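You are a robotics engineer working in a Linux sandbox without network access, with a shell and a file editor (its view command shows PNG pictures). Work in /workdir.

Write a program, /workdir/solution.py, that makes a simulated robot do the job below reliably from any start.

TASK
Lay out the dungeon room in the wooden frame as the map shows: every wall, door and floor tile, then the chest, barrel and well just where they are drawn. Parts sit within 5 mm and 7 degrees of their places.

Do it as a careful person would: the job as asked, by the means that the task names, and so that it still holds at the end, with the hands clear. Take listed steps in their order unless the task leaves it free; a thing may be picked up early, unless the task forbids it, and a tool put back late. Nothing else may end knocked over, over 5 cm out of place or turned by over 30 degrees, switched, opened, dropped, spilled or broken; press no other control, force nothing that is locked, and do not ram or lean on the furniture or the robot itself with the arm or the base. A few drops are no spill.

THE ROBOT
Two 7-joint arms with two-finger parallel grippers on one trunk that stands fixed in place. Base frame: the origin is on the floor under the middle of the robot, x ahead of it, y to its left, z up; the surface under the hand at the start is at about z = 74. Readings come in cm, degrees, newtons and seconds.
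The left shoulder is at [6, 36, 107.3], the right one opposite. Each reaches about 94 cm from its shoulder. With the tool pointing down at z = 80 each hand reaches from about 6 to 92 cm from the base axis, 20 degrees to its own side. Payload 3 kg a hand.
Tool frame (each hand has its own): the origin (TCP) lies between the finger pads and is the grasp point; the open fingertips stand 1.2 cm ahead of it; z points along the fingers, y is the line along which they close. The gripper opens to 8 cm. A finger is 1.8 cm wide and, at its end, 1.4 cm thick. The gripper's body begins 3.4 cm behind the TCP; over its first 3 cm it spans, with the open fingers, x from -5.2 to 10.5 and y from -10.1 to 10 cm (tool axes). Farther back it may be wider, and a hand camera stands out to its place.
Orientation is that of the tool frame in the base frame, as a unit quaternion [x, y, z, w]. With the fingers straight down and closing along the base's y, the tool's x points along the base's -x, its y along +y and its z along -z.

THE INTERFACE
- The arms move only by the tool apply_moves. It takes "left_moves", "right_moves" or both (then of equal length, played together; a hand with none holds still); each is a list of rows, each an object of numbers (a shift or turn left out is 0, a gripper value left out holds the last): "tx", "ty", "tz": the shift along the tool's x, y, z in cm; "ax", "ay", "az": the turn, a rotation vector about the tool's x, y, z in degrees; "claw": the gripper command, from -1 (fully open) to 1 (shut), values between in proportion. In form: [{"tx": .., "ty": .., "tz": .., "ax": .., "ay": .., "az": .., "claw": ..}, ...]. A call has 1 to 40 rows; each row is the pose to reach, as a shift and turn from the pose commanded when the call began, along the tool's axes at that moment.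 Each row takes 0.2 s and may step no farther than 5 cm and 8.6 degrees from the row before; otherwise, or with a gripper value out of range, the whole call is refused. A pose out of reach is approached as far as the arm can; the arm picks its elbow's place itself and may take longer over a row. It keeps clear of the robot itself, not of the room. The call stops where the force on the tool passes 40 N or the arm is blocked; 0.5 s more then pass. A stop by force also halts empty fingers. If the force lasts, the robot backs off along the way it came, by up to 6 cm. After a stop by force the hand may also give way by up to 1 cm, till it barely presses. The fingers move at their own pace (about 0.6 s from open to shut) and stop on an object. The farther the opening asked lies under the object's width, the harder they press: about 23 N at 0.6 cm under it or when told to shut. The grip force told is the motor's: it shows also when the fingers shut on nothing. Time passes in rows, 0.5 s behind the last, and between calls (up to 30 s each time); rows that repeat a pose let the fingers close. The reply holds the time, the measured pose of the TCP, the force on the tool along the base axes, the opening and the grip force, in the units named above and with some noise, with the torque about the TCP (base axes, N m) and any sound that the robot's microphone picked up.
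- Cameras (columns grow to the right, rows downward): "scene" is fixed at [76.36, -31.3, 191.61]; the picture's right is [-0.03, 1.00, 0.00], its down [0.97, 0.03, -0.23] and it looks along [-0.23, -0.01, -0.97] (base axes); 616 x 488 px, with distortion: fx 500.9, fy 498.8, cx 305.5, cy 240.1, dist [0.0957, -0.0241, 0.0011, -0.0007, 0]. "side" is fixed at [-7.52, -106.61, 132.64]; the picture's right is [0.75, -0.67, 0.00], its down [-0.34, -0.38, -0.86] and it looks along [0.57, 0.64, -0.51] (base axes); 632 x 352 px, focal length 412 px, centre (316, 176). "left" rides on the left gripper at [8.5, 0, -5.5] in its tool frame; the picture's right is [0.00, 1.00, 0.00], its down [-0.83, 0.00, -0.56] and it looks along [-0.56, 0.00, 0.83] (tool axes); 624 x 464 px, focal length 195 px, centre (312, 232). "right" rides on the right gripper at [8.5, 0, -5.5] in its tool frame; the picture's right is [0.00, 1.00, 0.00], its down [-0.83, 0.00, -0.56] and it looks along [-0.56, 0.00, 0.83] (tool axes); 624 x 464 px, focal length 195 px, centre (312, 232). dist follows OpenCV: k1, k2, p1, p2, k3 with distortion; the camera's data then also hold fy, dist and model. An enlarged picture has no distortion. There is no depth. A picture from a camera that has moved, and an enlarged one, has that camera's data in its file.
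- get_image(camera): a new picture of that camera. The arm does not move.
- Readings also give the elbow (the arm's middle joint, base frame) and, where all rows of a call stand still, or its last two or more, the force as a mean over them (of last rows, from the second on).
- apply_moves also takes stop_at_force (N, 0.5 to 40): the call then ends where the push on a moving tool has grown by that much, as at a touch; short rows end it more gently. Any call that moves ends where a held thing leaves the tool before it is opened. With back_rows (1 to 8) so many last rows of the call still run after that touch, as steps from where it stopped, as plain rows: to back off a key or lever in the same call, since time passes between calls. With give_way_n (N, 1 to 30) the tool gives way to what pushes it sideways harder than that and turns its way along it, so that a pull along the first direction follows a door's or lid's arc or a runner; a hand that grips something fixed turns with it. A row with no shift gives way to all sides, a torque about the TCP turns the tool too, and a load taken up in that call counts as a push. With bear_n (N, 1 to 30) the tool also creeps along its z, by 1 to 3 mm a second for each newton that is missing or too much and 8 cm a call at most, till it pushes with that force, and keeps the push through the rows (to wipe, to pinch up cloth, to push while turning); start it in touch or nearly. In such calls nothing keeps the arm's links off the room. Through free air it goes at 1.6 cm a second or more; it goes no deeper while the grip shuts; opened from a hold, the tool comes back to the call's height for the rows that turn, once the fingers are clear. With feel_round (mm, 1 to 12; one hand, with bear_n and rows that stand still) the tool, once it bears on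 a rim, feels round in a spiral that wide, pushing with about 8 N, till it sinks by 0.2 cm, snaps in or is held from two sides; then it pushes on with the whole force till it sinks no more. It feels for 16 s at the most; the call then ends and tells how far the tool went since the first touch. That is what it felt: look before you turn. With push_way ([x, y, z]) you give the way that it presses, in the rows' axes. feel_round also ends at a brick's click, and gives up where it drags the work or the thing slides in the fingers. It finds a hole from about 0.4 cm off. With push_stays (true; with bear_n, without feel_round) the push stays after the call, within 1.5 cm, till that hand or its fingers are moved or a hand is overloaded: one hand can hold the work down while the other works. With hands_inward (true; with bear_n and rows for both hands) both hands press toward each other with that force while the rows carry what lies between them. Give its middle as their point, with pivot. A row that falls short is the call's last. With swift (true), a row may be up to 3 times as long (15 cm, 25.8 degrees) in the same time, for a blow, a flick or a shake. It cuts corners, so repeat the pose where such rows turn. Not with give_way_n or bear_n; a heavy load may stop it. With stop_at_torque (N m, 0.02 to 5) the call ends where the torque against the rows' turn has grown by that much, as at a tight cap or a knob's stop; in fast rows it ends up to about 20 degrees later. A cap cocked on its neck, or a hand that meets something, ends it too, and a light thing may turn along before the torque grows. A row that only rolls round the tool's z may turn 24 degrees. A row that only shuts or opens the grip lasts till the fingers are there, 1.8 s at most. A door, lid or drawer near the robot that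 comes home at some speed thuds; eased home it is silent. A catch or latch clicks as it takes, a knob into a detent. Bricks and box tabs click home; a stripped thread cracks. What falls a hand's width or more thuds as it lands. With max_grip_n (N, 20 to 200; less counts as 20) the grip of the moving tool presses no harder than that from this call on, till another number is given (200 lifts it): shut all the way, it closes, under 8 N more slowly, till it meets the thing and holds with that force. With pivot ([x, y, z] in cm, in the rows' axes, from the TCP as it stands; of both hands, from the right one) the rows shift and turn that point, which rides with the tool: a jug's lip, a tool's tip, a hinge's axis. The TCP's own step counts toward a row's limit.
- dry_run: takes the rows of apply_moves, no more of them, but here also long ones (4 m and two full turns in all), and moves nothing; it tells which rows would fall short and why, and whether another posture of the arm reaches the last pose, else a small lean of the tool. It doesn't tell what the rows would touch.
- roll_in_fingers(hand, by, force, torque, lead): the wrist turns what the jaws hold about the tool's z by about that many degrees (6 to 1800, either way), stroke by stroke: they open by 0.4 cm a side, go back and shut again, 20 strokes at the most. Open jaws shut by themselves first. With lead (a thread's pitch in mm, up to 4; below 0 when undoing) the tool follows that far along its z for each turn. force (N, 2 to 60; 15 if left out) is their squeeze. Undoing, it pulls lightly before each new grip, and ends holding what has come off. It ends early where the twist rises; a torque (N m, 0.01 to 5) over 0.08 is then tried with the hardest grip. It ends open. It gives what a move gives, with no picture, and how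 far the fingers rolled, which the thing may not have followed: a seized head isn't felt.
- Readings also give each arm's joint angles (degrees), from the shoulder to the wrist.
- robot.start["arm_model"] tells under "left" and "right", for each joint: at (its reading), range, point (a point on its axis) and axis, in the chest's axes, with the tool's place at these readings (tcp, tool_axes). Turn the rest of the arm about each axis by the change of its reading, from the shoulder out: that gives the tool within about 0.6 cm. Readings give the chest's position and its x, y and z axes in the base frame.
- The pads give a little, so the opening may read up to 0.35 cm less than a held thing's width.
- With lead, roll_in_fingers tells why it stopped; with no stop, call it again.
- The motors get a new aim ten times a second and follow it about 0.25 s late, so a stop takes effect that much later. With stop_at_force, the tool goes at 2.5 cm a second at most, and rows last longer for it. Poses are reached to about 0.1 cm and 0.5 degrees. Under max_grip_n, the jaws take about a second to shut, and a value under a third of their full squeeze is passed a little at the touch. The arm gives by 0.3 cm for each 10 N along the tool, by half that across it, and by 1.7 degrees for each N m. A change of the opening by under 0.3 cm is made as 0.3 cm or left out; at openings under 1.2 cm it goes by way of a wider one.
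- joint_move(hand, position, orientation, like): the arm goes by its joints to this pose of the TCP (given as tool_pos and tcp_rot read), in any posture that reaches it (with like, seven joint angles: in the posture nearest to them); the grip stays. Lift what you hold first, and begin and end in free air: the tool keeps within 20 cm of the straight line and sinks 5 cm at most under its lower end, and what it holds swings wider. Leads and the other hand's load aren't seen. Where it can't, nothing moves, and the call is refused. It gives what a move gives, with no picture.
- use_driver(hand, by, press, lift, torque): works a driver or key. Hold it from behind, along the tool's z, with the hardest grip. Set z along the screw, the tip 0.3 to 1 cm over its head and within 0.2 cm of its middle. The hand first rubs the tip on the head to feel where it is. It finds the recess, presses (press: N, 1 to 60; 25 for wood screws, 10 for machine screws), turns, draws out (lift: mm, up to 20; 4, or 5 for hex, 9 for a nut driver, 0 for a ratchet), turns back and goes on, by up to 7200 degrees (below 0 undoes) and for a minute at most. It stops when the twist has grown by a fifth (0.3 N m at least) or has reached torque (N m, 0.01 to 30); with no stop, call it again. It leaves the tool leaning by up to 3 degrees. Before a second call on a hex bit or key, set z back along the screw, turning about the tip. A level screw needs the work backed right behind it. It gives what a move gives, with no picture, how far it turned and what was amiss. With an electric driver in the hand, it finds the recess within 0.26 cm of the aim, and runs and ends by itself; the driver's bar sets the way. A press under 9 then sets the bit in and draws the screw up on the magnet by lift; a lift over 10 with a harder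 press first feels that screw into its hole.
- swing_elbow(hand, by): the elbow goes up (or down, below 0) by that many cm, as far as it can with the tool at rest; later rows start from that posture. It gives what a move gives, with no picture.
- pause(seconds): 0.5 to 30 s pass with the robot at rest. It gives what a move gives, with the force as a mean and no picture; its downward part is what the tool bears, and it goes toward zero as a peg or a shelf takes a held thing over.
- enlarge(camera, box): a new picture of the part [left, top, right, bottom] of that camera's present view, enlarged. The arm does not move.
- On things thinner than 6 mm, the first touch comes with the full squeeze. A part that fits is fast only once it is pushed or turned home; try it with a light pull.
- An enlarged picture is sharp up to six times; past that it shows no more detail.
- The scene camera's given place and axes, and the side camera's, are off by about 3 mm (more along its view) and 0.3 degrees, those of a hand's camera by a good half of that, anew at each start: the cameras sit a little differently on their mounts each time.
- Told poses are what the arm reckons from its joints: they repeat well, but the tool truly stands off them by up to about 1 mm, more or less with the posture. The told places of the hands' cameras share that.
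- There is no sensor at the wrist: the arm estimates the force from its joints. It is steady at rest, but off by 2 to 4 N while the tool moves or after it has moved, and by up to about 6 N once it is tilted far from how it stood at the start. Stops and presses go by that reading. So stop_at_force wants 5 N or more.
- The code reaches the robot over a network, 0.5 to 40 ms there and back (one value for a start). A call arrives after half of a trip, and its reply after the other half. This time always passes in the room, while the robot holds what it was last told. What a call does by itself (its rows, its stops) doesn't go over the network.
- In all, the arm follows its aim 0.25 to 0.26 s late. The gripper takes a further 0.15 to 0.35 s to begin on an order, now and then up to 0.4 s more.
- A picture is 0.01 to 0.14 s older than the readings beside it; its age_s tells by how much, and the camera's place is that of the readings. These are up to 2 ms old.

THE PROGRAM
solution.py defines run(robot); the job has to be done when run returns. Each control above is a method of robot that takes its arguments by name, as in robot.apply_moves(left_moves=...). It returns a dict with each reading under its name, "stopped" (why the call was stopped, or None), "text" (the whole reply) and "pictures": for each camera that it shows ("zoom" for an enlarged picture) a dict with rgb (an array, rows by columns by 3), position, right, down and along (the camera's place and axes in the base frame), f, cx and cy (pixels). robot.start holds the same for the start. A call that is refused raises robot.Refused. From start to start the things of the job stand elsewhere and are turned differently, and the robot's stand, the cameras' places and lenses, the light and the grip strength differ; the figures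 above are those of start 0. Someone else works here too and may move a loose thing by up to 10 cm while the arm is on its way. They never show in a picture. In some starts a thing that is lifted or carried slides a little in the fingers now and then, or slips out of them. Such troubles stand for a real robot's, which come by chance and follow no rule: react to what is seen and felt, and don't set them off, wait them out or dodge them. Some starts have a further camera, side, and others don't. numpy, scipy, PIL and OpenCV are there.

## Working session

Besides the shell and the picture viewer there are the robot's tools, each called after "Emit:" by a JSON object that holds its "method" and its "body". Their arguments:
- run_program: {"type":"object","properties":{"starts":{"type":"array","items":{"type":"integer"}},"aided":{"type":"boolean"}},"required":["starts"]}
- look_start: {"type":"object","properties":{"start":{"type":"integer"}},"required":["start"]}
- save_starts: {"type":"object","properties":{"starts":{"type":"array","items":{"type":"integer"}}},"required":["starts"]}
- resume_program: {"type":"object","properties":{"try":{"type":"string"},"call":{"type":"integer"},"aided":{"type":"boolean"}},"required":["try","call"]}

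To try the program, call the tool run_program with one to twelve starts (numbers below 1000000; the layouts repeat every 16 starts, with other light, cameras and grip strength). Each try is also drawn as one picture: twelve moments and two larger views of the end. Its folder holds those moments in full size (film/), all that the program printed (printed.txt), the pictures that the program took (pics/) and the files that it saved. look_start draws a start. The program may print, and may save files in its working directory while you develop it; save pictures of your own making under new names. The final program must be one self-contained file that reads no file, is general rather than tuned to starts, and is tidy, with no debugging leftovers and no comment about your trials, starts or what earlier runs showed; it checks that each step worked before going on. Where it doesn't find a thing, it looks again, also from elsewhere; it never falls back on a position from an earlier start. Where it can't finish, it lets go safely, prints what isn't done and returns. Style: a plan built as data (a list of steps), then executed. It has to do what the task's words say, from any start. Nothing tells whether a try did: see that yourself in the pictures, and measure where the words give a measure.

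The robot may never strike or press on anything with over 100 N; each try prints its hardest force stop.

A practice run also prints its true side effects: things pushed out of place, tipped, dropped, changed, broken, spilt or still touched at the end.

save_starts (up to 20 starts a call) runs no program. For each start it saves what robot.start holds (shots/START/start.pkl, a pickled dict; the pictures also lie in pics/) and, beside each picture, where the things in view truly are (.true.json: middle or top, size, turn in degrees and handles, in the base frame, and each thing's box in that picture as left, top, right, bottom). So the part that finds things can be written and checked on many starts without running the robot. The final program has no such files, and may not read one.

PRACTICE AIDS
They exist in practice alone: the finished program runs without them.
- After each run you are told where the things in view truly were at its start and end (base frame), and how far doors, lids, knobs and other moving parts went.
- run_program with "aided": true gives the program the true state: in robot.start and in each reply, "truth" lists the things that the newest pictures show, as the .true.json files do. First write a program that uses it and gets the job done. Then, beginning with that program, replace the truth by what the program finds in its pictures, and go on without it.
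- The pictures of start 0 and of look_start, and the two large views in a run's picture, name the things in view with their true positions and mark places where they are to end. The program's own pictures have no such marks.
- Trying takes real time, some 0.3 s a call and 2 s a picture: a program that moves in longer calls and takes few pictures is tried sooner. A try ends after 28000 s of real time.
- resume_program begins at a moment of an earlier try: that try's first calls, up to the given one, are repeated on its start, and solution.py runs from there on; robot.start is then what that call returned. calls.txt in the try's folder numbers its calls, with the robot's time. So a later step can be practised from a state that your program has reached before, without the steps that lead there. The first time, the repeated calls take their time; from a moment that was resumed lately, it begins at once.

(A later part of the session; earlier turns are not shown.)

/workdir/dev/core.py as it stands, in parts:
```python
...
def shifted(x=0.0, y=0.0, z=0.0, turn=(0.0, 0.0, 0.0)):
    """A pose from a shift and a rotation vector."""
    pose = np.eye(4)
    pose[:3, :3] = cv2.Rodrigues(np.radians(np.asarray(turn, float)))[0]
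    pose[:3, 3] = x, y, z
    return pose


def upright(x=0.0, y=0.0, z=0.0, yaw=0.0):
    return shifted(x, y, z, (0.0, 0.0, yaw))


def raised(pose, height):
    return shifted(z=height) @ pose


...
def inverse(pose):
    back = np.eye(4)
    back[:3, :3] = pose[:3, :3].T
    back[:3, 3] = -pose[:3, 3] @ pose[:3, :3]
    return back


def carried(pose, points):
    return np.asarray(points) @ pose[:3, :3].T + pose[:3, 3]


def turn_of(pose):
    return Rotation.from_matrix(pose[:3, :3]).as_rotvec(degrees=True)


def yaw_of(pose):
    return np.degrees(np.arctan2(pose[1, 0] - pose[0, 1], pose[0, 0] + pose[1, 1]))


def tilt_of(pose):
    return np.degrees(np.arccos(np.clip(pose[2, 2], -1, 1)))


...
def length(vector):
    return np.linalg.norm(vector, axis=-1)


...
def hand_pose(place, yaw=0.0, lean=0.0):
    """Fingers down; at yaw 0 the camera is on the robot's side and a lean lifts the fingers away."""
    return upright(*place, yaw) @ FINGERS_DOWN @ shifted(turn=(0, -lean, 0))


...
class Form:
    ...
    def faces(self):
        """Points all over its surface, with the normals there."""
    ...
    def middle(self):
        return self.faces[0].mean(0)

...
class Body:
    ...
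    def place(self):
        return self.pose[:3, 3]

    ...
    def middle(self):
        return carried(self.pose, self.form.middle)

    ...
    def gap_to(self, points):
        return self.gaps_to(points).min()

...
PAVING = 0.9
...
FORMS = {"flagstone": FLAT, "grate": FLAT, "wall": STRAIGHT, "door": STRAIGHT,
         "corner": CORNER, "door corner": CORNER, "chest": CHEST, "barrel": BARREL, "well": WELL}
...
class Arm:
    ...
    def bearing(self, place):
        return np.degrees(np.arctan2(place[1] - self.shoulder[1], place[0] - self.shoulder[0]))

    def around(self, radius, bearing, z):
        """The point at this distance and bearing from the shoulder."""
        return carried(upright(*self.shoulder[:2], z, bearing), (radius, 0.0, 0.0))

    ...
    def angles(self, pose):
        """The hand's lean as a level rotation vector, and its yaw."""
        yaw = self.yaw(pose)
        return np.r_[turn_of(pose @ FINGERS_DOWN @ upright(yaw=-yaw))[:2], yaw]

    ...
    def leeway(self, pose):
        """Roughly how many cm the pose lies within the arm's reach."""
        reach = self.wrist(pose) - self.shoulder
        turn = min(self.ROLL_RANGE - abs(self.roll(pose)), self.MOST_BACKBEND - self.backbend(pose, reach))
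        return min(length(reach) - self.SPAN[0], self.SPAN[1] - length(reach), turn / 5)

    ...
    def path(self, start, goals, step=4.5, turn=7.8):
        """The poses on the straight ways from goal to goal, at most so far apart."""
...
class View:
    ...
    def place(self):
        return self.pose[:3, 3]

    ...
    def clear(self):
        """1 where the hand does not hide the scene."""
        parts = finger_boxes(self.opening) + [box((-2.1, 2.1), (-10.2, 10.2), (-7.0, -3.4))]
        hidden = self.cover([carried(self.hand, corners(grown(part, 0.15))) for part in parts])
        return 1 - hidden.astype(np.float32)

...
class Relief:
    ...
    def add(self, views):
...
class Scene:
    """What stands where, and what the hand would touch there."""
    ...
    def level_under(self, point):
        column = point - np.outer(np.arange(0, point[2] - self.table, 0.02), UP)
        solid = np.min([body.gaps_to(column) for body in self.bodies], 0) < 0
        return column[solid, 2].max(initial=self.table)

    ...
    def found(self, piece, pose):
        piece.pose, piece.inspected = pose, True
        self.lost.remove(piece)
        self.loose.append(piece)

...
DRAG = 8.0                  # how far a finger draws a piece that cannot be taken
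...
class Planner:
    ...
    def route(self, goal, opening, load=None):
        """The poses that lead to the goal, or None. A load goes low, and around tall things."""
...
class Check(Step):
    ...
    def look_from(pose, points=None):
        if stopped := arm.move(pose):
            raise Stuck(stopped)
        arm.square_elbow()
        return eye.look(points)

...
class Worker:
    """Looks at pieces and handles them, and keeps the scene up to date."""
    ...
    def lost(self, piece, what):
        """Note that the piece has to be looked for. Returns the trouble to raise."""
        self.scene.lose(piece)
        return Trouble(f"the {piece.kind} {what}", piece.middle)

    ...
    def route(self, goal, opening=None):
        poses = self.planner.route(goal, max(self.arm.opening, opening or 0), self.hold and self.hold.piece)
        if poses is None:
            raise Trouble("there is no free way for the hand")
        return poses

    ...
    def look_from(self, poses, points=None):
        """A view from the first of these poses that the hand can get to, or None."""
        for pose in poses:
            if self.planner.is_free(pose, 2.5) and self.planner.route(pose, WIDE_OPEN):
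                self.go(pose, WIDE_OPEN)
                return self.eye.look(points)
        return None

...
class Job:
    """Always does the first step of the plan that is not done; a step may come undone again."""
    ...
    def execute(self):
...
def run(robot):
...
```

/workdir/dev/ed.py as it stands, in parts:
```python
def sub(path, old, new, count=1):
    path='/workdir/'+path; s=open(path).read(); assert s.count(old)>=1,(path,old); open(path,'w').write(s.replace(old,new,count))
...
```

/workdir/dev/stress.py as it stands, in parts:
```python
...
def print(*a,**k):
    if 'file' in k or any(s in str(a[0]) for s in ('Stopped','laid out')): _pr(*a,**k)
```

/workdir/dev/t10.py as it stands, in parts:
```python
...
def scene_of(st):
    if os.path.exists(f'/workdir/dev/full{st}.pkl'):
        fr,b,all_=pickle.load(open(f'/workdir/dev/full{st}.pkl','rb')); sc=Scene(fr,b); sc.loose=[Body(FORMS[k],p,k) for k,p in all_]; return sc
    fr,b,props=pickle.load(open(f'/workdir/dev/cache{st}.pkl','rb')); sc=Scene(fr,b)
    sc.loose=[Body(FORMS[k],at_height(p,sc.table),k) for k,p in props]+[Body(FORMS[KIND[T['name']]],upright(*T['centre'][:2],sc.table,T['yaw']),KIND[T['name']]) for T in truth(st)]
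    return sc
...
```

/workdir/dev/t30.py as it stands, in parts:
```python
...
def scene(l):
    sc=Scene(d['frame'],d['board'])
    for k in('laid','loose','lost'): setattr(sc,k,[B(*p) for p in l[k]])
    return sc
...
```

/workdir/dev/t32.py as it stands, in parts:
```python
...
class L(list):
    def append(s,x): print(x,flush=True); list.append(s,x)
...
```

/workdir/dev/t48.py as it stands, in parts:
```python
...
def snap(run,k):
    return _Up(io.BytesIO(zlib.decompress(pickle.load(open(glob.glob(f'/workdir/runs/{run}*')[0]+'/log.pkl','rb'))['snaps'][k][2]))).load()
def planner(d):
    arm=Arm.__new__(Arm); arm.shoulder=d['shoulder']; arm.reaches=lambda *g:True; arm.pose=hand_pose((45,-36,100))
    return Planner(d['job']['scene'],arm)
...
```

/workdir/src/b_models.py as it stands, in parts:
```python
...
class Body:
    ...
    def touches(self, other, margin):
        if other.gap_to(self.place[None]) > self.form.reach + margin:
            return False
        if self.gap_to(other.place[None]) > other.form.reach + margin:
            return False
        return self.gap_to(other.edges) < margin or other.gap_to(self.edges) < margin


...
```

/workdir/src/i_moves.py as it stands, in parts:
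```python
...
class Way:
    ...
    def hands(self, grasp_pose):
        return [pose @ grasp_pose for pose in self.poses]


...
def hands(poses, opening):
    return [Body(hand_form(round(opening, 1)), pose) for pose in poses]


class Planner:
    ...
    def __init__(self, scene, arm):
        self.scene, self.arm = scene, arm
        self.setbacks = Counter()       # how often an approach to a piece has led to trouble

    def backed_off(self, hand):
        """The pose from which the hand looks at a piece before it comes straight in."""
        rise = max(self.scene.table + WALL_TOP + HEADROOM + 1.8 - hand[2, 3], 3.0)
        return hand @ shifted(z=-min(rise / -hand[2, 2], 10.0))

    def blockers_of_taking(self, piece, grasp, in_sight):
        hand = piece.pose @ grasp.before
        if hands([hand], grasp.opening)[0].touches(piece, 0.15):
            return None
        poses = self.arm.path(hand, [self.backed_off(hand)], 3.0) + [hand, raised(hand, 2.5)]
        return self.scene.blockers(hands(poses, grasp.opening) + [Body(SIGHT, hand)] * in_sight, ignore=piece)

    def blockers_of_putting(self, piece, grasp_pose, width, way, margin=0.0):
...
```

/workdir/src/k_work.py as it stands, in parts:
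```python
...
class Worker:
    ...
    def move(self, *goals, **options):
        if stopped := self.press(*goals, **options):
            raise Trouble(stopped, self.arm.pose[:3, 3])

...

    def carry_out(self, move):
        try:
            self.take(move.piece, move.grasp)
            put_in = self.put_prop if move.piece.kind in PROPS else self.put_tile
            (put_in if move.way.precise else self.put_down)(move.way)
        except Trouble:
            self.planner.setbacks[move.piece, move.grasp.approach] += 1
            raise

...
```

View /workdir/runs/032_start94/film.png

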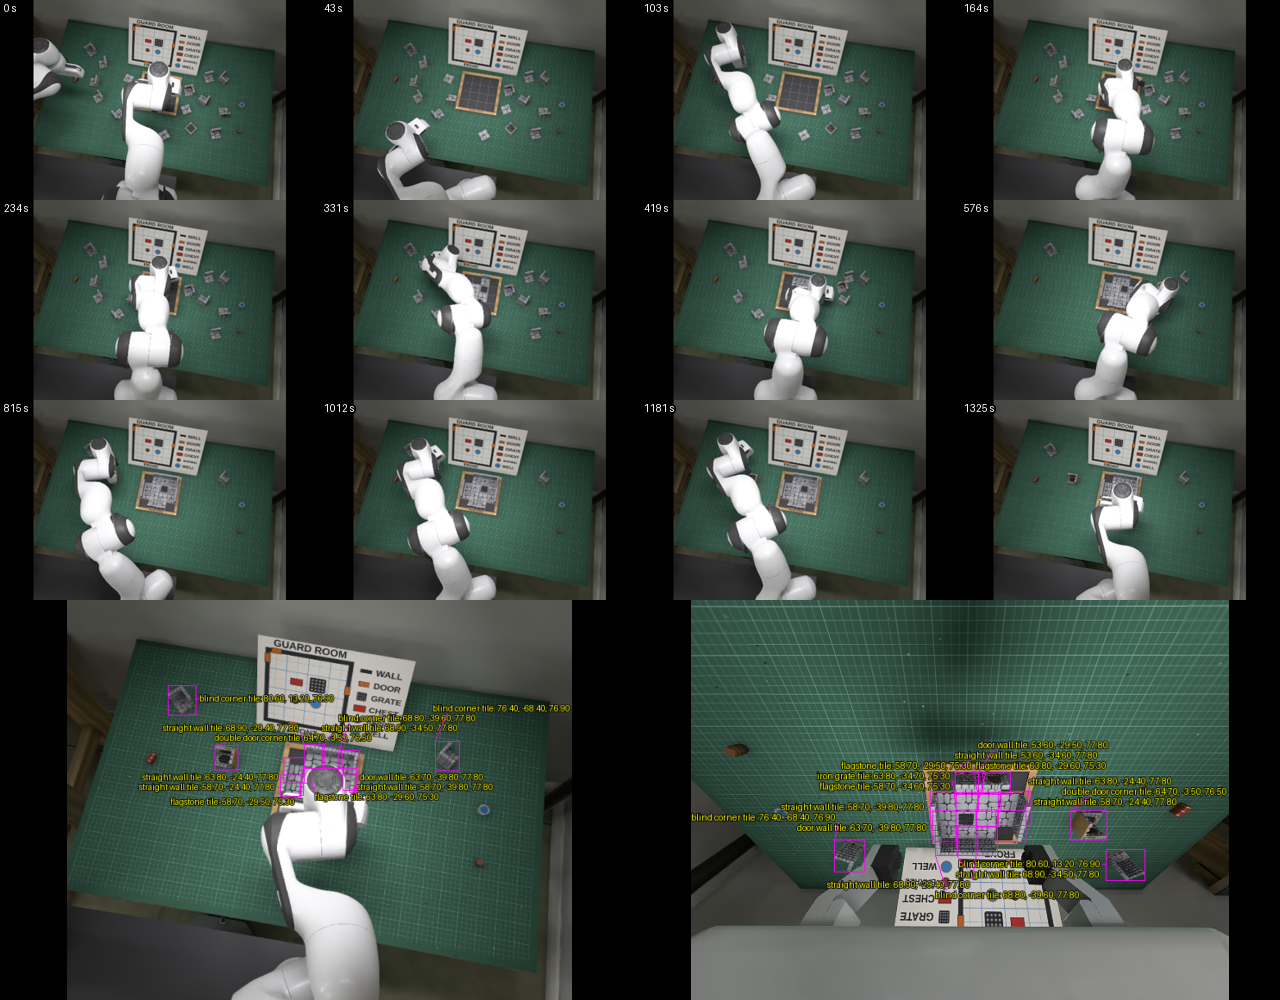

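```bash
cd /workdir && cat dev/t49.py; cat dev/ed.py; cat src/j_plan.py; sed -n 1,120p src/b_models.py
```

```text
# coverage: props any way up on the mat
from t48 import *
d=snap('028_start82',33); sc=d['job']['scene']; pl=planner(d); laid=list(sc.laid)
rng=np.random.default_rng(int(sys.argv[2]))
for kind in sys.argv[3:]:
  form=FORMS[kind]
  for rest in [r for r in form.rests if tilt_of(r)>1 and (form.period or tilt_of(r)>179 or r is form.rests[1])]:
    for _ in range(int(sys.argv[1])):
        while True:
            spot=pl.arm.around(rng.uniform(30,68),rng.uniform(-50,50),sc.table)
            if min(sc.frame.gap_to(spot[None]),sc.board.gap_to(spot[None]))>form.reach*.7: break
        b=Body(form,upright(*spot,rng.uniform(0,360))@rest,kind); sc.loose=[b]; sc.laid=[p for p in laid if p.kind!=kind or kind not in PROPS]; t=time.time()
        m=pl.move_aside(b)
        print(kind,'tilt %.0f'%tilt_of(b.pose),spot[:2].round(),'gap %.0f'%sc.frame.gap_to(spot[None]),'%.0fs'%(time.time()-t),m and ('hand %.0f->%.0f landing %.0f cost %.1f'%(hand_tilt(b.pose@m.grasp.pose),hand_tilt(m.way.poses[-1]@m.grasp.pose),tilt_of(m.way.poses[-1]),m.grasp.cost)),flush=True)
def sub(path, old, new, count=1):
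    path='/workdir/'+path; s=open(path).read(); assert s.count(old)>=1,(path,old); open(path,'w').write(s.replace(old,new,count))
def between(path, start, end, new):
    path='/workdir/'+path; s=open(path).read(); i=s.index(start); j=s.index(end,i) if end else len(s); open(path,'w').write(s[:i]+new+s[j:])


# ---------------------------------------------------------------------------- the plan

PITCH = TILE - 0.02         # tiles are laid edge to edge about the middle of the frame
FINGER_ROOM = 2.2           # the last floor tile is set down this far out, then pushed home
IN_PLACE = (0.38, 0.3, 5.5)  # how far off its place a piece may seem: sideways, upward, turned


class Step:
    patience = 10               # how often it is tried before the job is given up


@dataclass(frozen=True)
class Recover(Step):
    """Empty the hand and look closely wherever something went wrong."""
    patience = 30

    def __str__(self):
        return "recovering"


@dataclass(frozen=True)
class Survey(Step):
    """Find the pieces on the mat."""
    patience = 4

    def __str__(self):
        return "finding the pieces"


@dataclass(frozen=True)
class Tidy(Step):
    """Stand the pieces that have fallen on the mat again."""
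    patience = 16

    def __str__(self):
        return "picking up what fell"


@dataclass(frozen=True)
class KeepInReach(Step):
    """Move a prop if the finished walls would stand in the way of taking it."""
    kind: str

    def __str__(self):
        return f"keeping the {self.kind} in reach"


@dataclass(frozen=True)
class Lay(Step):
    """Put a piece of this kind at (x, y, z, yaw) of the frame."""
    kind: str
    place: tuple
    outward: tuple = (0, 0)     # from where a tile comes up against those before it
    aside: tuple = (0.0, 0.0)   # how far off its place it is set down, to be pushed from there

    def __str__(self):
        return f"the {self.kind} at ({self.place[0]:.1f}, {self.place[1]:.1f})"


@dataclass(frozen=True)
class Push(Step):
    """Slide a floor tile home if it lies off its place or rides on a neighbour."""
    lay: Lay

    def __str__(self):
        return f"pushing {self.lay} home"


@dataclass(frozen=True)
class Check(Step):
    """Look over all that has been laid so far."""
    what: str

    def __str__(self):
        return f"checking {self.what}"


def tile_at(drawing, row, column, aside=(0.0, 0.0)):
    """The step that lays the tile of one cell."""
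    middle = np.array([row, column]) - (CELLS - 1) / 2
    border = np.where(np.abs(middle) > CELLS / 2 - 1, np.sign(middle), 0)
    door = (row, column) in drawing.doors
    facing = np.degrees(np.arctan2(border[1], border[0]))
    if border.all():
        kind, yaw = "door corner" if door else "corner", facing - 135
    elif border.any():
        kind, yaw = "door" if door else "wall", facing - 90
    else:
        kind, yaw = "grate" if (row, column) in drawing.grates else "flagstone", 0.0
    return Lay(kind, (*middle * PITCH, 0.0, yaw), tuple(np.sign(middle)), aside)


def build_plan(drawing):
    """Floor first, while the fingers still fit beside it; then sides, corners and props."""
    floor = [(2, 2), (2, 1), (1, 2), (1, 1, (0.0, -FINGER_ROOM))]
    sides = [(3, 1), (3, 2), (2, 0), (1, 0), (2, 3), (1, 3), (0, 1), (0, 2)]
    corner_cells = [(3, 0), (3, 3), (0, 0), (0, 3)]
    return [Recover(), Survey(), Tidy(),
            *joined((lay, Push(lay)) for lay in (tile_at(drawing, *cell) for cell in floor)),
            Check("the floor"),
            *(KeepInReach(kind) for kind in PROPS),
            *(tile_at(drawing, *cell) for cell in sides + corner_cells),
            Check("the walls"),
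            *(Lay(kind, (x, y, PAVING, yaw)) for kind in PROPS for x, y, yaw in [drawing.props[kind]]),
            Check("the room")]


def ways_in(step, scene):
    """The ways to bring a piece into the frame: from outside, low, and against its neighbours."""
    def out(pose, offset):
        return shifted(*scene.frame.pose[:3, :2] @ offset) @ pose

    def tipped(pose, rise, angle):
        return raised(pose, rise) @ about((0, -HALF, 0), shifted(turn=(angle, 0, 0)))

    form, outward = FORMS[step.kind], np.array(step.outward, float)
    offsets = [(2.0, 2.0), (0.45, 2.0), (2.0, 0.45)] if form in (STRAIGHT, CORNER) else []
    ways = []
    for turn in range(0, 360, form.period or 90):
        place = out(scene.in_frame(step.place), step.aside) @ upright(yaw=turn)
        if form is STRAIGHT:
            # Tipped inward, its floor meets the tiles inside while its wall still clears the rim.
            ends = [(tipped(place, 0.5, max(angle, 5)), tipped(place, 0, angle), angle / 4)
                    for angle in (0, 2.5, 5, 8)]
        else:
            # A corner skims the rim, so that its floor pushes its neighbours instead of landing on them.
            ends = [(raised(place, RIM + 0.07 if form is CORNER else 0.35), place, 0.0)]
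        for (low, last, cost), offset in itertools.product(
                ends, offsets + [(0.45, 0.45), (0.45, 0.0), (0.0, 0.45), (0.0, 0.0)]):
            far = out(at_height(low, place[2, 3] + RIM + HEADROOM + 0.1), outward * offset)
            near = out(low, outward * np.minimum(offset, 0.45))
            inner = carried(near, form.probes + 0.3 * np.sign(form.probes) * (1, 1, 0))
            if all(piece.gap_to(inner) > -0.12 for piece in scene.laid):
                ways.append(Way([far, near, low, last], cost + (4 - sum(offset)) / 5 + 2 * offset.count(0),
                                out(np.eye(4), outward)[:3, 3], place[2, 3]))
    return ways

# ---------------------------------------------------------------------------- shapes

TIP = 1.2                   # the fingertips stand this far ahead of the TCP
FINGER_WIDTH = 1.8
WIDE_OPEN = 8.0
PLAY = 0.55                 # between an open finger and the piece
GRAIN = 0.25                # the spacing of points on surfaces
FINGERS_DOWN = shifted(turn=(0, 180, 0))


def hand_pose(place, yaw=0.0, lean=0.0):
    """Fingers down; at yaw 0 the camera is on the robot's side and a lean lifts the fingers away."""
    return upright(*place, yaw) @ FINGERS_DOWN @ shifted(turn=(0, -lean, 0))


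@dataclass(eq=False)
class Grasp:
    """A way to hold a piece. To gain reach, the hand may come to it askew or off centre."""
    pose: np.ndarray        # of the hand, in the axes of the piece that it holds
    width: float
    cost: float
    skew: float = 0.0       # the shutting fingers tip the piece by this much
    sweep: int = 0          # +1 or -1: one wide open finger draws the piece to the middle

    @property
    def square(self):
        return not (self.skew or self.sweep)

    @property
    def opening(self):
        return WIDE_OPEN if self.sweep else self.width + 2 * PLAY + abs(self.skew) / 30

    @property
    def approach(self):
        """What grasps have in common that differ only in the place of the fingertips."""
        return tuple(self.pose[:3, 1:3].round(2).flat)

    @cached_property
    def before(self):
        """The hand's pose by the piece at rest."""
        if self.square:
            return self.pose
        aside = self.sweep * ((WIDE_OPEN - self.width) / 2 - PLAY - abs(self.skew) / 60)
        pose = self.pose @ about((0, 0, TIP), shifted(turn=(self.skew, 0, 0))) @ shifted(y=aside)
        tips = carried(pose, np.vstack([corners(part) for part in finger_boxes(self.opening)]))
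        return raised(pose, max(0.2 - tips[:, 2].min(), 0))


def pinch(point, closing, width, cost=0.0, depth=0.0, skews=(0,), sweeps=(0,)):
    """The grasps that close along one level direction, with the fingertips so far past a point."""
    return [Grasp(hand_pose(point, closing + side, lean) @ shifted(z=depth - TIP), width,
                  cost + abs(skew) / 2 + 4 * abs(sweep), skew, sweep)
            for side in (-90, 90) for lean in np.arange(-52.5, 53, 7.5)
            for skew in skews for sweep in sweeps]


@dataclass(eq=False)
class Form:
    """The shape of a thing. A piece has its origin under its middle."""
    blocks: list            # boxes that enclose it
    solids: list = ()       # convex parts that make its outline in a picture
    period: float = 360     # the least turn about the vertical that leaves it alike; 0 if round
    grasps: list = ()       # for when it stands upright
    zones: list = ()        # (axis, box): parts that can be pinched along that axis, any way up
    has_top: bool = True    # whether its two ends differ

    @cached_property
    def edges(self):
        return np.vstack([surface(block, 0.6, 2) for block in self.blocks])

    @cached_property
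    def shell(self):
        return np.vstack([surface(block, 0.7) for block in self.blocks])

    @cached_property
    def probes(self):
        """Points a little under its surface."""
        points = np.vstack([surface(grown(block, -0.35), 1.1) for block in self.blocks])
        return points if self.period else points * (0.75, 0.75, 1)

    @cached_property
    def planes(self):
        return [ConvexHull(solid).equations for solid in self.solids]

    @cached_property
    def faces(self):
        """Points all over its surface, with the normals there."""
        points, normals = [], []
        for solid in self.solids:
            hull = ConvexHull(solid)
            triangles = solid[hull.simplices]
            areas = length(np.cross(*(triangles[:, 1:] - triangles[:, :1]).swapaxes(0, 1)))
            chance = np.random.default_rng(0)
            picks = chance.choice(len(areas), int(hull.area / GRAIN ** 2), p=areas / areas.sum())
            points.append((chance.dirichlet((1, 1, 1), len(picks))[..., None] * triangles[picks]).sum(1))
            normals.append(hull.equations[picks, :3])
        points, normals = np.vstack(points), np.vstack(normals)
        outer = self.gaps(points + 0.03 * normals) > 0.01
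        return points[outer], normals[outer]

    @cached_property
    def rests(self):
        """The poses in which it has a face on the ground, by their tilt."""
        rests = []
        for plane in ConvexHull(self.edges).equations:
            axis = np.cross(plane[:3], -UP) + (1e-6, 0, 0)
            rest = shifted(z=-plane[3], turn=unit(axis) * np.degrees(np.arccos(np.clip(-plane[2], -1, 1))))
            if all(rest[2, :3] @ other[2, :3] < 0.99 for other in rests):
                rests.append(rest)
        return sorted((rest for rest in rests if self.has_top or tilt_of(rest) < 100), key=tilt_of)

    @cached_property
    def middle(self):
        return self.faces[0].mean(0)

    def gaps(self, points):
        """About how far the points lie outside of it."""
        return np.min([(points @ planes[:, :3].T + planes[:, 3]).max(1) for planes in self.planes], 0)
```

```bash
cd /workdir && nproc && cp -r src /tmp/src_before_032 && cat > /tmp/e1.py <<'E'
import sys; sys.path.insert(0,'/workdir/dev')
from ed import *
sub('src/i_moves.py','''        self.setbacks = Counter()       # how often an approach to a piece has led to trouble
''','''        self.setbacks = Counter()       # how often an approach to a piece has led to trouble,
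        self.setback_poses = []         # and where the hand was to take the piece each time

    def note_setback(self, move, hand):
        self.setbacks[move.piece, move.grasp.approach] += 1
        self.setback_poses.append(hand)

    def in_vain(self, hand):
        """Whether taking from about this pose has led to trouble time and again."""
        offsets = [inverse(hand) @ pose for pose in self.setback_poses]
        return sum(length(offset[:3, 3]) < 2.5 and length(turn_of(offset)) < 20 for offset in offsets) >= 3
''')
sub('src/i_moves.py','''        hand = piece.pose @ grasp.before
        if hands([hand], grasp.opening)[0].touches(piece, 0.15):
            return None
        poses = self.arm.path(hand, [self.backed_off(hand)], 3.0) + [hand, raised(hand, 2.5)]
''','''        hand = piece.pose @ grasp.before
        above = self.backed_off(hand)
        if self.arm.leeway(above) < 0 or self.in_vain(hand) or hands([hand], grasp.opening)[0].touches(piece, 0.15):
            return None
        poses = self.arm.path(hand, [above], 3.0) + [hand, raised(hand, 2.5)]
''')
sub('src/k_work.py','''    def carry_out(self, move):
        try:''','''    def carry_out(self, move):
        hand = move.piece.pose @ move.grasp.before
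        try:''')
sub('src/k_work.py','''self.planner.setbacks[move.piece, move.grasp.approach] += 1''','''self.planner.note_setback(move, hand)''')
E
python /tmp/e1.py; sed -n 120,300p src/b_models.py; cat dev/stress.py
```

```text
2

    @cached_property
    def reach(self):
        return length(self.edges).max()

    @cached_property
    def bounds(self):
        return np.array([self.edges.min(0), self.edges.max(0)])


@dataclass(eq=False)
class Body:
    form: Form
    pose: np.ndarray
    kind: str = None
    match: float = 1.0          # the share of its outline that the survey found
    doubtful: bool = False      # another form or turn would look much the same
    inspected: bool = False     # it and its surroundings have been measured from nearby

    @property
    def place(self):
        return self.pose[:3, 3]

    @property
    def middle(self):
        return carried(self.pose, self.form.middle)

    @property
    def edges(self):
        return carried(self.pose, self.form.edges)

    @property
    def bounds(self):
        points = np.vstack(self.solids)
        return np.array([points.min(0), points.max(0)])

    @property
    def bottom(self):
        return self.bounds[0, 2]

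    @property
    def solids(self):
        return [carried(self.pose, solid) for solid in self.form.solids]

    def gaps_to(self, points):
        return gaps_to_boxes(carried(inverse(self.pose), points), np.array(self.form.blocks))

    def gap_to(self, points):
        return self.gaps_to(points).min()

    def is_at(self, pose, sideways, upward, turn):
        """Whether it is that near to the pose, or to one in which it would look the same."""
        miss = inverse(pose) @ self.pose
        yaw = wrapped(yaw_of(miss), self.form.period or 1)
        return (length(miss[:2, 3]) < sideways and abs(miss[2, 3]) < upward
                and max(abs(yaw), tilt_of(miss)) < turn)

    def touches(self, other, margin):
        if other.gap_to(self.place[None]) > self.form.reach + margin:
            return False
        if self.gap_to(other.place[None]) > other.form.reach + margin:
            return False
        return self.gap_to(other.edges) < margin or other.gap_to(self.edges) < margin


# ---------------------------------------------------------------------------- the things

TABLE_ABOUT = 74.0
MAT_LOW, MAT_HIGH = (18.0, -100.0), (100.0, 28.0)       # where pieces may lie

CELLS = 4
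CELL = 5.17                 # pitch of the frame's grid
FRAME_INNER = 10.35         # half widths of the frame; its origin is the middle of its floor
FRAME_OUTER = 11.95
FRAME_FLOOR = 0.9           # above the table
RIM = 0.6                   # above the frame's floor
WHOLE, SIDE = (-FRAME_OUTER, FRAME_OUTER), np.array([FRAME_INNER, FRAME_OUTER])
FRAME = Form([box(WHOLE, WHOLE, (-FRAME_FLOOR, 0))]
             + [box(*spans, (0, RIM)) for side in (SIDE, -SIDE)
                for spans in ((side, WHOLE), (WHOLE, side))],
             [corners(grown(box(WHOLE, WHOLE, (-FRAME_FLOOR, RIM)), 0.15))])

PLAN_SIDE = 24.1            # the square plan on the map; the map's origin is its middle
MAP_SPAN, MAP_FOOT = (-14.5, 28.1), -15.2
MAP = Form([box(MAP_SPAN, (MAP_FOOT, -MAP_FOOT), (-13.0, 0.0))],
           [np.array([(x, y, z) for x in np.add(MAP_SPAN, (-0.3, 0.3))
                      for y, z in ((-15.7, 0.3), (15.6, 0.3), (15.6, -1.0), (-5.8, -17.2))])])

TILE = 5.08
HALF = TILE / 2
PAVING = 0.9
WALL_TOP = 5.9
WALL_MIDDLE = 1.98
WALL_THICK = 1.06
WALL_SPAN = WALL_MIDDLE + np.array([-0.5, 0.5]) * WALL_THICK

FLOOR = box((-HALF, HALF), (-HALF, HALF), (0.0, PAVING))
NORTH_WALL = box((-HALF, HALF), WALL_SPAN, (0.0, WALL_TOP))
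WEST_WALL = box(-WALL_SPAN, (-HALF, HALF), (0.0, WALL_TOP))
PAVED = [corners(box((-HALF, HALF), (-HALF, HALF), (0.0, 0.25))), corners(FLOOR, 0.2)]
NORTH_STONES, WEST_STONES = corners(NORTH_WALL, 0.15), corners(WEST_WALL, 0.15)
LID = [(x, 0.85 * np.cos(a), 1.5 + 0.6 * np.sin(a))
       for x in (-1.48, 1.48) for a in np.linspace(0, np.pi, 9)]
CHEST_BOX = box((-1.48, 1.48), (-0.85, 0.85), (0, 2.1))


def plates(*blocks):
    return [(axis, block) for block in blocks for axis in range(3)]


def diameters(width, heights):
    across = box((-width / 2, width / 2), (-0.45, 0.45), heights)
    return [(0, across), (1, across[:, [1, 0, 2]])]


SMALL = {"depth": 0.53, "skews": (0, -6, 6)}
FAR = {"skews": (0, -8, 8, -15, 15, -22, 22), "sweeps": (0, -1, 1)}
FLAT = Form(
    [FLOOR], PAVED, 90,
    joined(pinch((0, along, z), 0, TILE, cost + abs(along))
           + pinch((along, 0, z), 90, TILE, cost + abs(along))
           for z, cost in ((0.2, 0), (0.42, 1), (0.65, 2), (0.85, 3))
           for along in (0, -1, 1, -1.9, 1.9)),
    plates(FLOOR))
STRAIGHT = Form(
    [FLOOR, NORTH_WALL], PAVED + [NORTH_STONES], 360,
    joined([pinch((0, WALL_MIDDLE, 3.9), 90, WALL_THICK), pinch((0, WALL_MIDDLE, 4.2), 0, TILE, 2)]
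           + [pinch((x, WALL_MIDDLE, 4.5), 90, WALL_THICK, 3, **FAR) for x in (-1.6, 1.6)]),
    plates(FLOOR, NORTH_WALL))
CORNER = Form(
    [FLOOR, NORTH_WALL, WEST_WALL], STRAIGHT.solids + [WEST_STONES], 360,
    joined(pinch((along, WALL_MIDDLE, z), 90, WALL_THICK, cost, **more)
           + pinch((-WALL_MIDDLE, -along, z), 0, WALL_THICK, cost, **more)
           for along, z, cost, more in ((0.4, 3.9, 0, {}), (1.6, 4.4, 2, FAR))),
    plates(FLOOR, NORTH_WALL, WEST_WALL))
CHEST = Form(
    [CHEST_BOX], [np.vstack([lattice(*CHEST_BOX.T[:2], (0,)), LID])], 180,
    pinch((0, 0, 1.38), 0, 2.96, **SMALL) + pinch((0, 0, 1.38), 90, 1.7, 0.5, **SMALL),
    plates(CHEST_BOX))
BARREL = Form(
    [box((-1.05, 1.05), (-1.05, 1.05), (0, 2.75))],
    [revolved([(0.8, 0), (1.01, 0.7), (1.07, 1.38), (1.01, 2.05), (0.8, 2.75)])], 0,
    joined(pinch((0, 0, 1.38), closing, 2.14, **SMALL) for closing in range(0, 180, 10)),
    diameters(2.14, (0.85, 1.9)) + [(2, box((-0.6, 0.6), (-0.6, 0.6), (0, 2.75)))], has_top=False)
WELL = Form(
    [box((-1.6, 1.6), (-1.6, 1.6), (0, 2.0))],
    [revolved([(1.46, 0), (1.6, 0.2), (1.6, 1.8), (1.46, 2.0)])], 0,
    joined(pinch((0, 0, 1.38), closing, 3.2, **SMALL) for closing in range(0, 180, 10)),
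    diameters(3.2, (0.1, 1.9)) + [(2, box((-1.2, 1.2), (-1.2, 1.2), (0, 2.0)))])
WATER = Form(WELL.blocks, [revolved([(0.98, 1.8), (0.98, 1.82)])], 0)

FORMS = {"flagstone": FLAT, "grate": FLAT, "wall": STRAIGHT, "door": STRAIGHT,
         "corner": CORNER, "door corner": CORNER, "chest": CHEST, "barrel": BARREL, "well": WELL}
PROPS = ("chest", "barrel", "well")

HAND_BODY = [box((-2.1, 2.1), (-9.4, 9.4), (-11.6, -3.4)),
             box((-2.1, 2.1), (-10.2, 10.2), (-11.6, -4.1)),
             box((7.2, 10.9), (-1.5, 1.5), (-8.5, -4.9)),
             box((2.0, 8.0), (-0.7, 0.7), (-10.0, -6.7)),
             box((-5.3, -2.1), (-2.0, 2.0), (-8.3, -4.4)),
             box((-3.0, 3.0), (-9.0, 9.0), (-15.5, -11.0)),
             box((-4.3, 4.3), (-4.3, 4.3), (-26.0, -11.0))]
# The space through which the hand's camera sees what the fingers hold.
SIGHT = Form([box((x - 0.45, x + 0.45), (0.24 * x - 2.4, 2.4 - 0.24 * x), (0.25 - 0.73 * x, 1.15 - 0.73 * x))
              for x in spaced(3.4, 8.5, 0.85)])

PAD_STEP = 0.3
PAD = lattice(spaced(-0.75, 0.75, PAD_STEP), [0.0], spaced(-1.65, -0.15, PAD_STEP))     # from the tips


def finger_boxes(opening):
    parts = [(0.95, 0.0, 1.45, -0.65, TIP), (1.05, 0.8, 2.0, -1.5, -0.6),
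             (1.1, 1.05, 2.55, -3.4, -1.5)]
    return [box((-half, half), (side * (opening / 2 + inner), side * (opening / 2 + outer)), span)
            for half, inner, outer, *span in parts for side in (-1, 1)]


@lru_cache
def hand_form(opening):
    return Form(HAND_BODY + finger_boxes(opening))


_rng=np.random.default_rng(); _dropped=set(); _travel=Worker.travel
def _stress_travel(w,goal,opening):
    hold=w.hold
    if hold and hold.skin and hold.piece not in _dropped and w.scene.frame.gap_to(goal[None,:3,3]*(1,1,0)+w.scene.frame.place[2]*UP)<0.5:
        _dropped.add(hold.piece)
        poses=w.planner.route(goal,w.arm.opening,hold.piece)
        near=[k for k,p in enumerate(poses or []) if np.abs((p[:3,3]-w.scene.frame.place)[:2]).max()<15 and k>1]
        if near:
            k=near[_rng.integers(len(near))]
            w.move(*poses[:k+1],step=2.8); P('CASE drop',hold.piece.kind,_q(inverse(w.scene.frame.pose)@hold.piece.pose))
            w.hold=None; w.arm.grip(min(hold.grasp.width+0.7,8)); raise w.lost(hold.piece,'test drop')
    return _travel(w,goal,opening)
Worker.travel=_stress_travel
_pr=print
def print(*a,**k):
    if 'file' in k or any(s in str(a[0]) for s in ('Stopped','laid out')): _pr(*a,**k)
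```

```bash
cd /workdir && cat > dev/sim.py <<'E'
# offline planning simulator: perfect sight, modelled reach, random drops and shifts
import os; os.environ['OMP_NUM_THREADS']=os.environ['OPENBLAS_NUM_THREADS']='1'
from t48 import *
import core, traceback
cv2.setNumThreads(1)
LOG=[]
def L(*a): LOG.append(' '.join(map(str,a)))
def _q(T): return f'({T[0,3]:.1f},{T[1,3]:.1f},{T[2,3]:.1f} y{yaw_of(T):.0f} t{tilt_of(T):.0f})'
class Refused(Exception): pass
class FakeArm(Arm):
    wound=False
    def __init__(s,shoulder):
        s.shoulder=shoulder; s.home=hand_pose(s.around(45,0,104)); s.pose=s.home; s.opening=8.; s.dropped=False; s.robot=types.SimpleNamespace(Refused=Refused); s.width=None
    def reaches(s,*g): return min(map(s.leeway,s.path(s.pose,g,9,15)))>-1.4
    def move(s,*goals,opening=None,step=4.5,**o):
        if opening is not None: s.opening=opening
        for g in goals:
            if s.leeway(g)<-1.0 and ('stop_at_force' in o or g is goals[-1]): L('  SHORT',g[:3,3].round(1),s.angles(g).round(),round(s.leeway(g),1)); return 'the hand fell short'
            s.pose=g
    def grip(s,o): s.opening=o or s.width
    def square_elbow(s): pass
class FakeColours:
    views=None
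    def overlap(s,*a): return 1
    def fitted(s,p): return 1,p
class FakeSkin(Skin):
    def __init__(s,*a): pass
core.Skin=FakeSkin
Scene.colours=lambda *a:FakeColours()
def stable(form):
    out=[]
    for r in form.rests:
        b=Body(form,r); e=b.edges; low=e[e[:,2]<0.05,:2]; m=b.middle[:2]
        try: ok=(ConvexHull(low).equations@np.r_[m,1]).max()<-0.15
        except Exception: ok=False
        if ok: out.append(r)
    return out
STABLE={f:stable(f) for f in set(FORMS.values())}
def collides(sc,b,margin=0.0):
    pts=carried(b.pose,b.form.faces[0]); pts=pts[pts[:,2]>b.bottom+.1]
    return any(o.gap_to(pts)<margin for o in sc.bodies if o is not b)
def drop(sc,p,rng):
    at=p.middle[:2]
    for k in range(400):
        rests=STABLE[p.form]; rest=rests[0] if rng.random()<.25 else rests[rng.integers(len(rests))]
        b=Body(p.form,upright(yaw=rng.uniform(0,360))@rest); xy=at+rng.normal(0,2+k/50,2)
        z=sc.level_under(np.r_[xy,sc.table+2.2])
        if min(abs(z-l) for l in (sc.table,sc.frame.place[2],sc.frame.place[2]+PAVING))>.05: continue
        z=min((sc.table,sc.frame.place[2],sc.frame.place[2]+PAVING),key=lambda l:abs(l-z))
        b.pose=shifted(*xy-b.middle[:2],z-b.bottom)@b.pose
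        if not collides(sc,b): p.pose=b.pose; return
    raise RuntimeError('no room')
class FakeWorker(Worker):
    def confirm(s,*a): pass
    def close_up(s,*a): pass
    def watch(s): pass
    def find_again(s,*a): pass
    def memorise(s): s.hold.hand=inverse(s.hold.piece.pose)@s.arm.pose
    def take(s,piece,grasp):
        s.arm.width=grasp.width; Worker.take(s,piece,grasp)
    def press(s,*goals,**o):
        r=Worker.press(s,*goals,**o); return r
    def carry_out(s,m):
        a=s.arm; L(' MOVE',m.piece.kind,_q(m.piece.pose),'hand',a.angles(m.piece.pose@m.grasp.pose).round(),'->',_q(m.way.poses[-1]),a.angles(m.way.poses[-1]@m.grasp.pose).round(),'' if m.way.precise else 'ASIDE'); s.moves+=1
        Worker.carry_out(s,m)
    def drag(s,d):
        L(' DRAG',d.piece.kind,_q(d.piece.pose),d.shift.round(1)); s.moves+=1; Worker.drag(s,d)
    def go(s,goal,opening=None):
        if s.hold and s.rng.random()<(s.p_drop if s.hold.piece not in s.dropped else 0.08):
            poses=s.route(goal); k=s.rng.integers(len(poses)); s.move(*poses[:k+1]); p=s.hold.piece; s.hold=None; s.dropped.add(p)
            drop(s.scene,p,s.rng); L('  DROPPED',p.kind,_q(p.pose)); raise s.lost(p,'slipped')
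        Worker.go(s,goal,opening)
    def inspect(s,place):
        arm=s.arm; bearing=arm.bearing(place); radius=np.clip(length((place-arm.shoulder)[:2]),34,70); n=0
        for turn in (-90,20,130):
            n+=bool(s.look_from(hand_pose(arm.around(radius-back,bearing,s.scene.table+16+up),bearing+turn) for back,up in ((0,0),(3,1),(6,2),(10,4),(15,6))))
        if n<2: L('  FEW VIEWS',n,place)
        s.refind()
    def refind(s):
        sc=s.scene
        for p in list(sc.lost):
            pose=p.pose
            if abs(p.bottom-sc.table)<.5:
                rest=max(STABLE[p.form],key=lambda r:r[2,:3]@pose[2,:3])
                if p.form.period or abs(rest[2,2])>.9 or True:
                    b=Body(p.form,upright(yaw=yaw_of(pose@inverse(rest)))@rest); pose=shifted(*(p.middle-b.middle)[:2],sc.table-b.bottom)@b.pose
            sc.found(p,pose)
def scenario(seed,p_drop,verbose=False):
    rng=np.random.default_rng(seed); LOG.clear()
    n=80+seed%16+(16 if seed%16<4 and rng.random()<.5 else 0); run=('028' if n<90 else '032')+f'_start{n}'
    for k in range(1,6):
        d=snap(run,k); sc=d['job']['scene']
        if len(sc.loose)==19 and all(p.kind for p in sc.loose): break
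    for p in rng.choice(sc.loose,rng.integers(0,5),replace=False):
        for _ in range(100):
            b=Body(p.form,shifted(*rng.uniform(3,10)*upright(yaw=rng.uniform(0,360))[:2,0])@p.pose@upright(yaw=rng.normal(0,15)))
            was=p.pose; p.pose=b.pose
            if not collides(sc,p,.3) and length((p.place-d['shoulder'])[:2])<max(82,length((was[:3,3]-d['shoulder'])[:2])) and p.place[0]>24: break
            p.pose=was
    w=FakeWorker(FakeArm(d['shoulder']),types.SimpleNamespace(look=lambda *a:1),sc); w.rng,w.p_drop,w.dropped,w.moves=rng,p_drop,set(),0
    job=Job(w,d['job']['plan']); job.actions[Survey]=lambda s:w.refind()
    core.print=lambda *a:L('TROUBLE',*a); t=time.time()
    try: job.execute(); res='ok'
    except Stuck as e: res='STUCK '+str(e)
    except Exception: res='CRASH'; L(traceback.format_exc())
    odd=Counter(l.split(': ')[-1] for l in LOG if l.startswith('TROUBLE') and not any(x in l for x in('slipped','let go on')))
    open(f'/tmp/sim/{seed}.txt','w').write('\n'.join(LOG))
    print(seed,run[4:],res,'moves',w.moves,'drops',sum('DROPPED' in l for l in LOG),'most tries',max((v,str(k[0])) for k,v in job.attempts.items() if not isinstance(k[0],Recover)),'%.0fs'%(time.time()-t),dict(odd),flush=True)
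if __name__=='__main__':
    os.makedirs('/tmp/sim',exist_ok=True)
    seeds=eval(sys.argv[1])
    for seed in seeds: scenario(seed,float(sys.argv[2]))
E
(timeout 500 python dev/sim.py "range(0,6)" 0.3 > /tmp/a.txt 2>&1 & sleep 3; timeout 500 python dev/sim.py "range(6,12)" 0.3 > /tmp/b.txt 2>&1; wait); cat /tmp/a.txt /tmp/b.txt
```

```text
0 start80 STUCK recovering failed too often moves 7 drops 2 most tries (2, 'the flagstone at (-2.5, 2.5)') 25s {'there is no free way for the hand': 30}
1 start81 ok moves 27 drops 4 most tries (3, 'picking up what fell') 19s {}
2 start98 ok moves 45 drops 11 most tries (4, 'picking up what fell') 78s {'the barrel was dragged, as it could not be taken where it lay': 1}
3 start99 ok moves 33 drops 6 most tries (4, 'the barrel at (-2.6, 2.6)') 35s {'the barrel was dragged, as it could not be taken where it lay': 1}
4 start84 ok moves 28 drops 4 most tries (3, 'the door corner at (7.6, 7.6)') 19s {'there is no free way for the hand': 2}
5 start85 ok moves 31 drops 8 most tries (3, 'the corner at (7.6, -7.6)') 19s {}
6 start86 ok moves 29 drops 5 most tries (2, 'the well at (-2.6, -2.6)') 37s {}
7 start87 ok moves 37 drops 9 most tries (4, 'picking up what fell') 35s {}
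8 start88 ok moves 36 drops 8 most tries (3, 'the door at (-7.6, 2.5)') 42s {'the well was dragged, as it could not be taken where it lay': 1}
9 start89 ok moves 37 drops 6 most tries (8, 'the flagstone at (2.5, 2.5)') 27s {'there is no free way for the hand': 6}
10 start90 ok moves 24 drops 3 most tries (2, 'the well at (-2.6, -2.6)') 10s {}
11 start91 ok moves 32 drops 7 most tries (3, 'the wall at (-2.5, -7.6)') 38s {}
```

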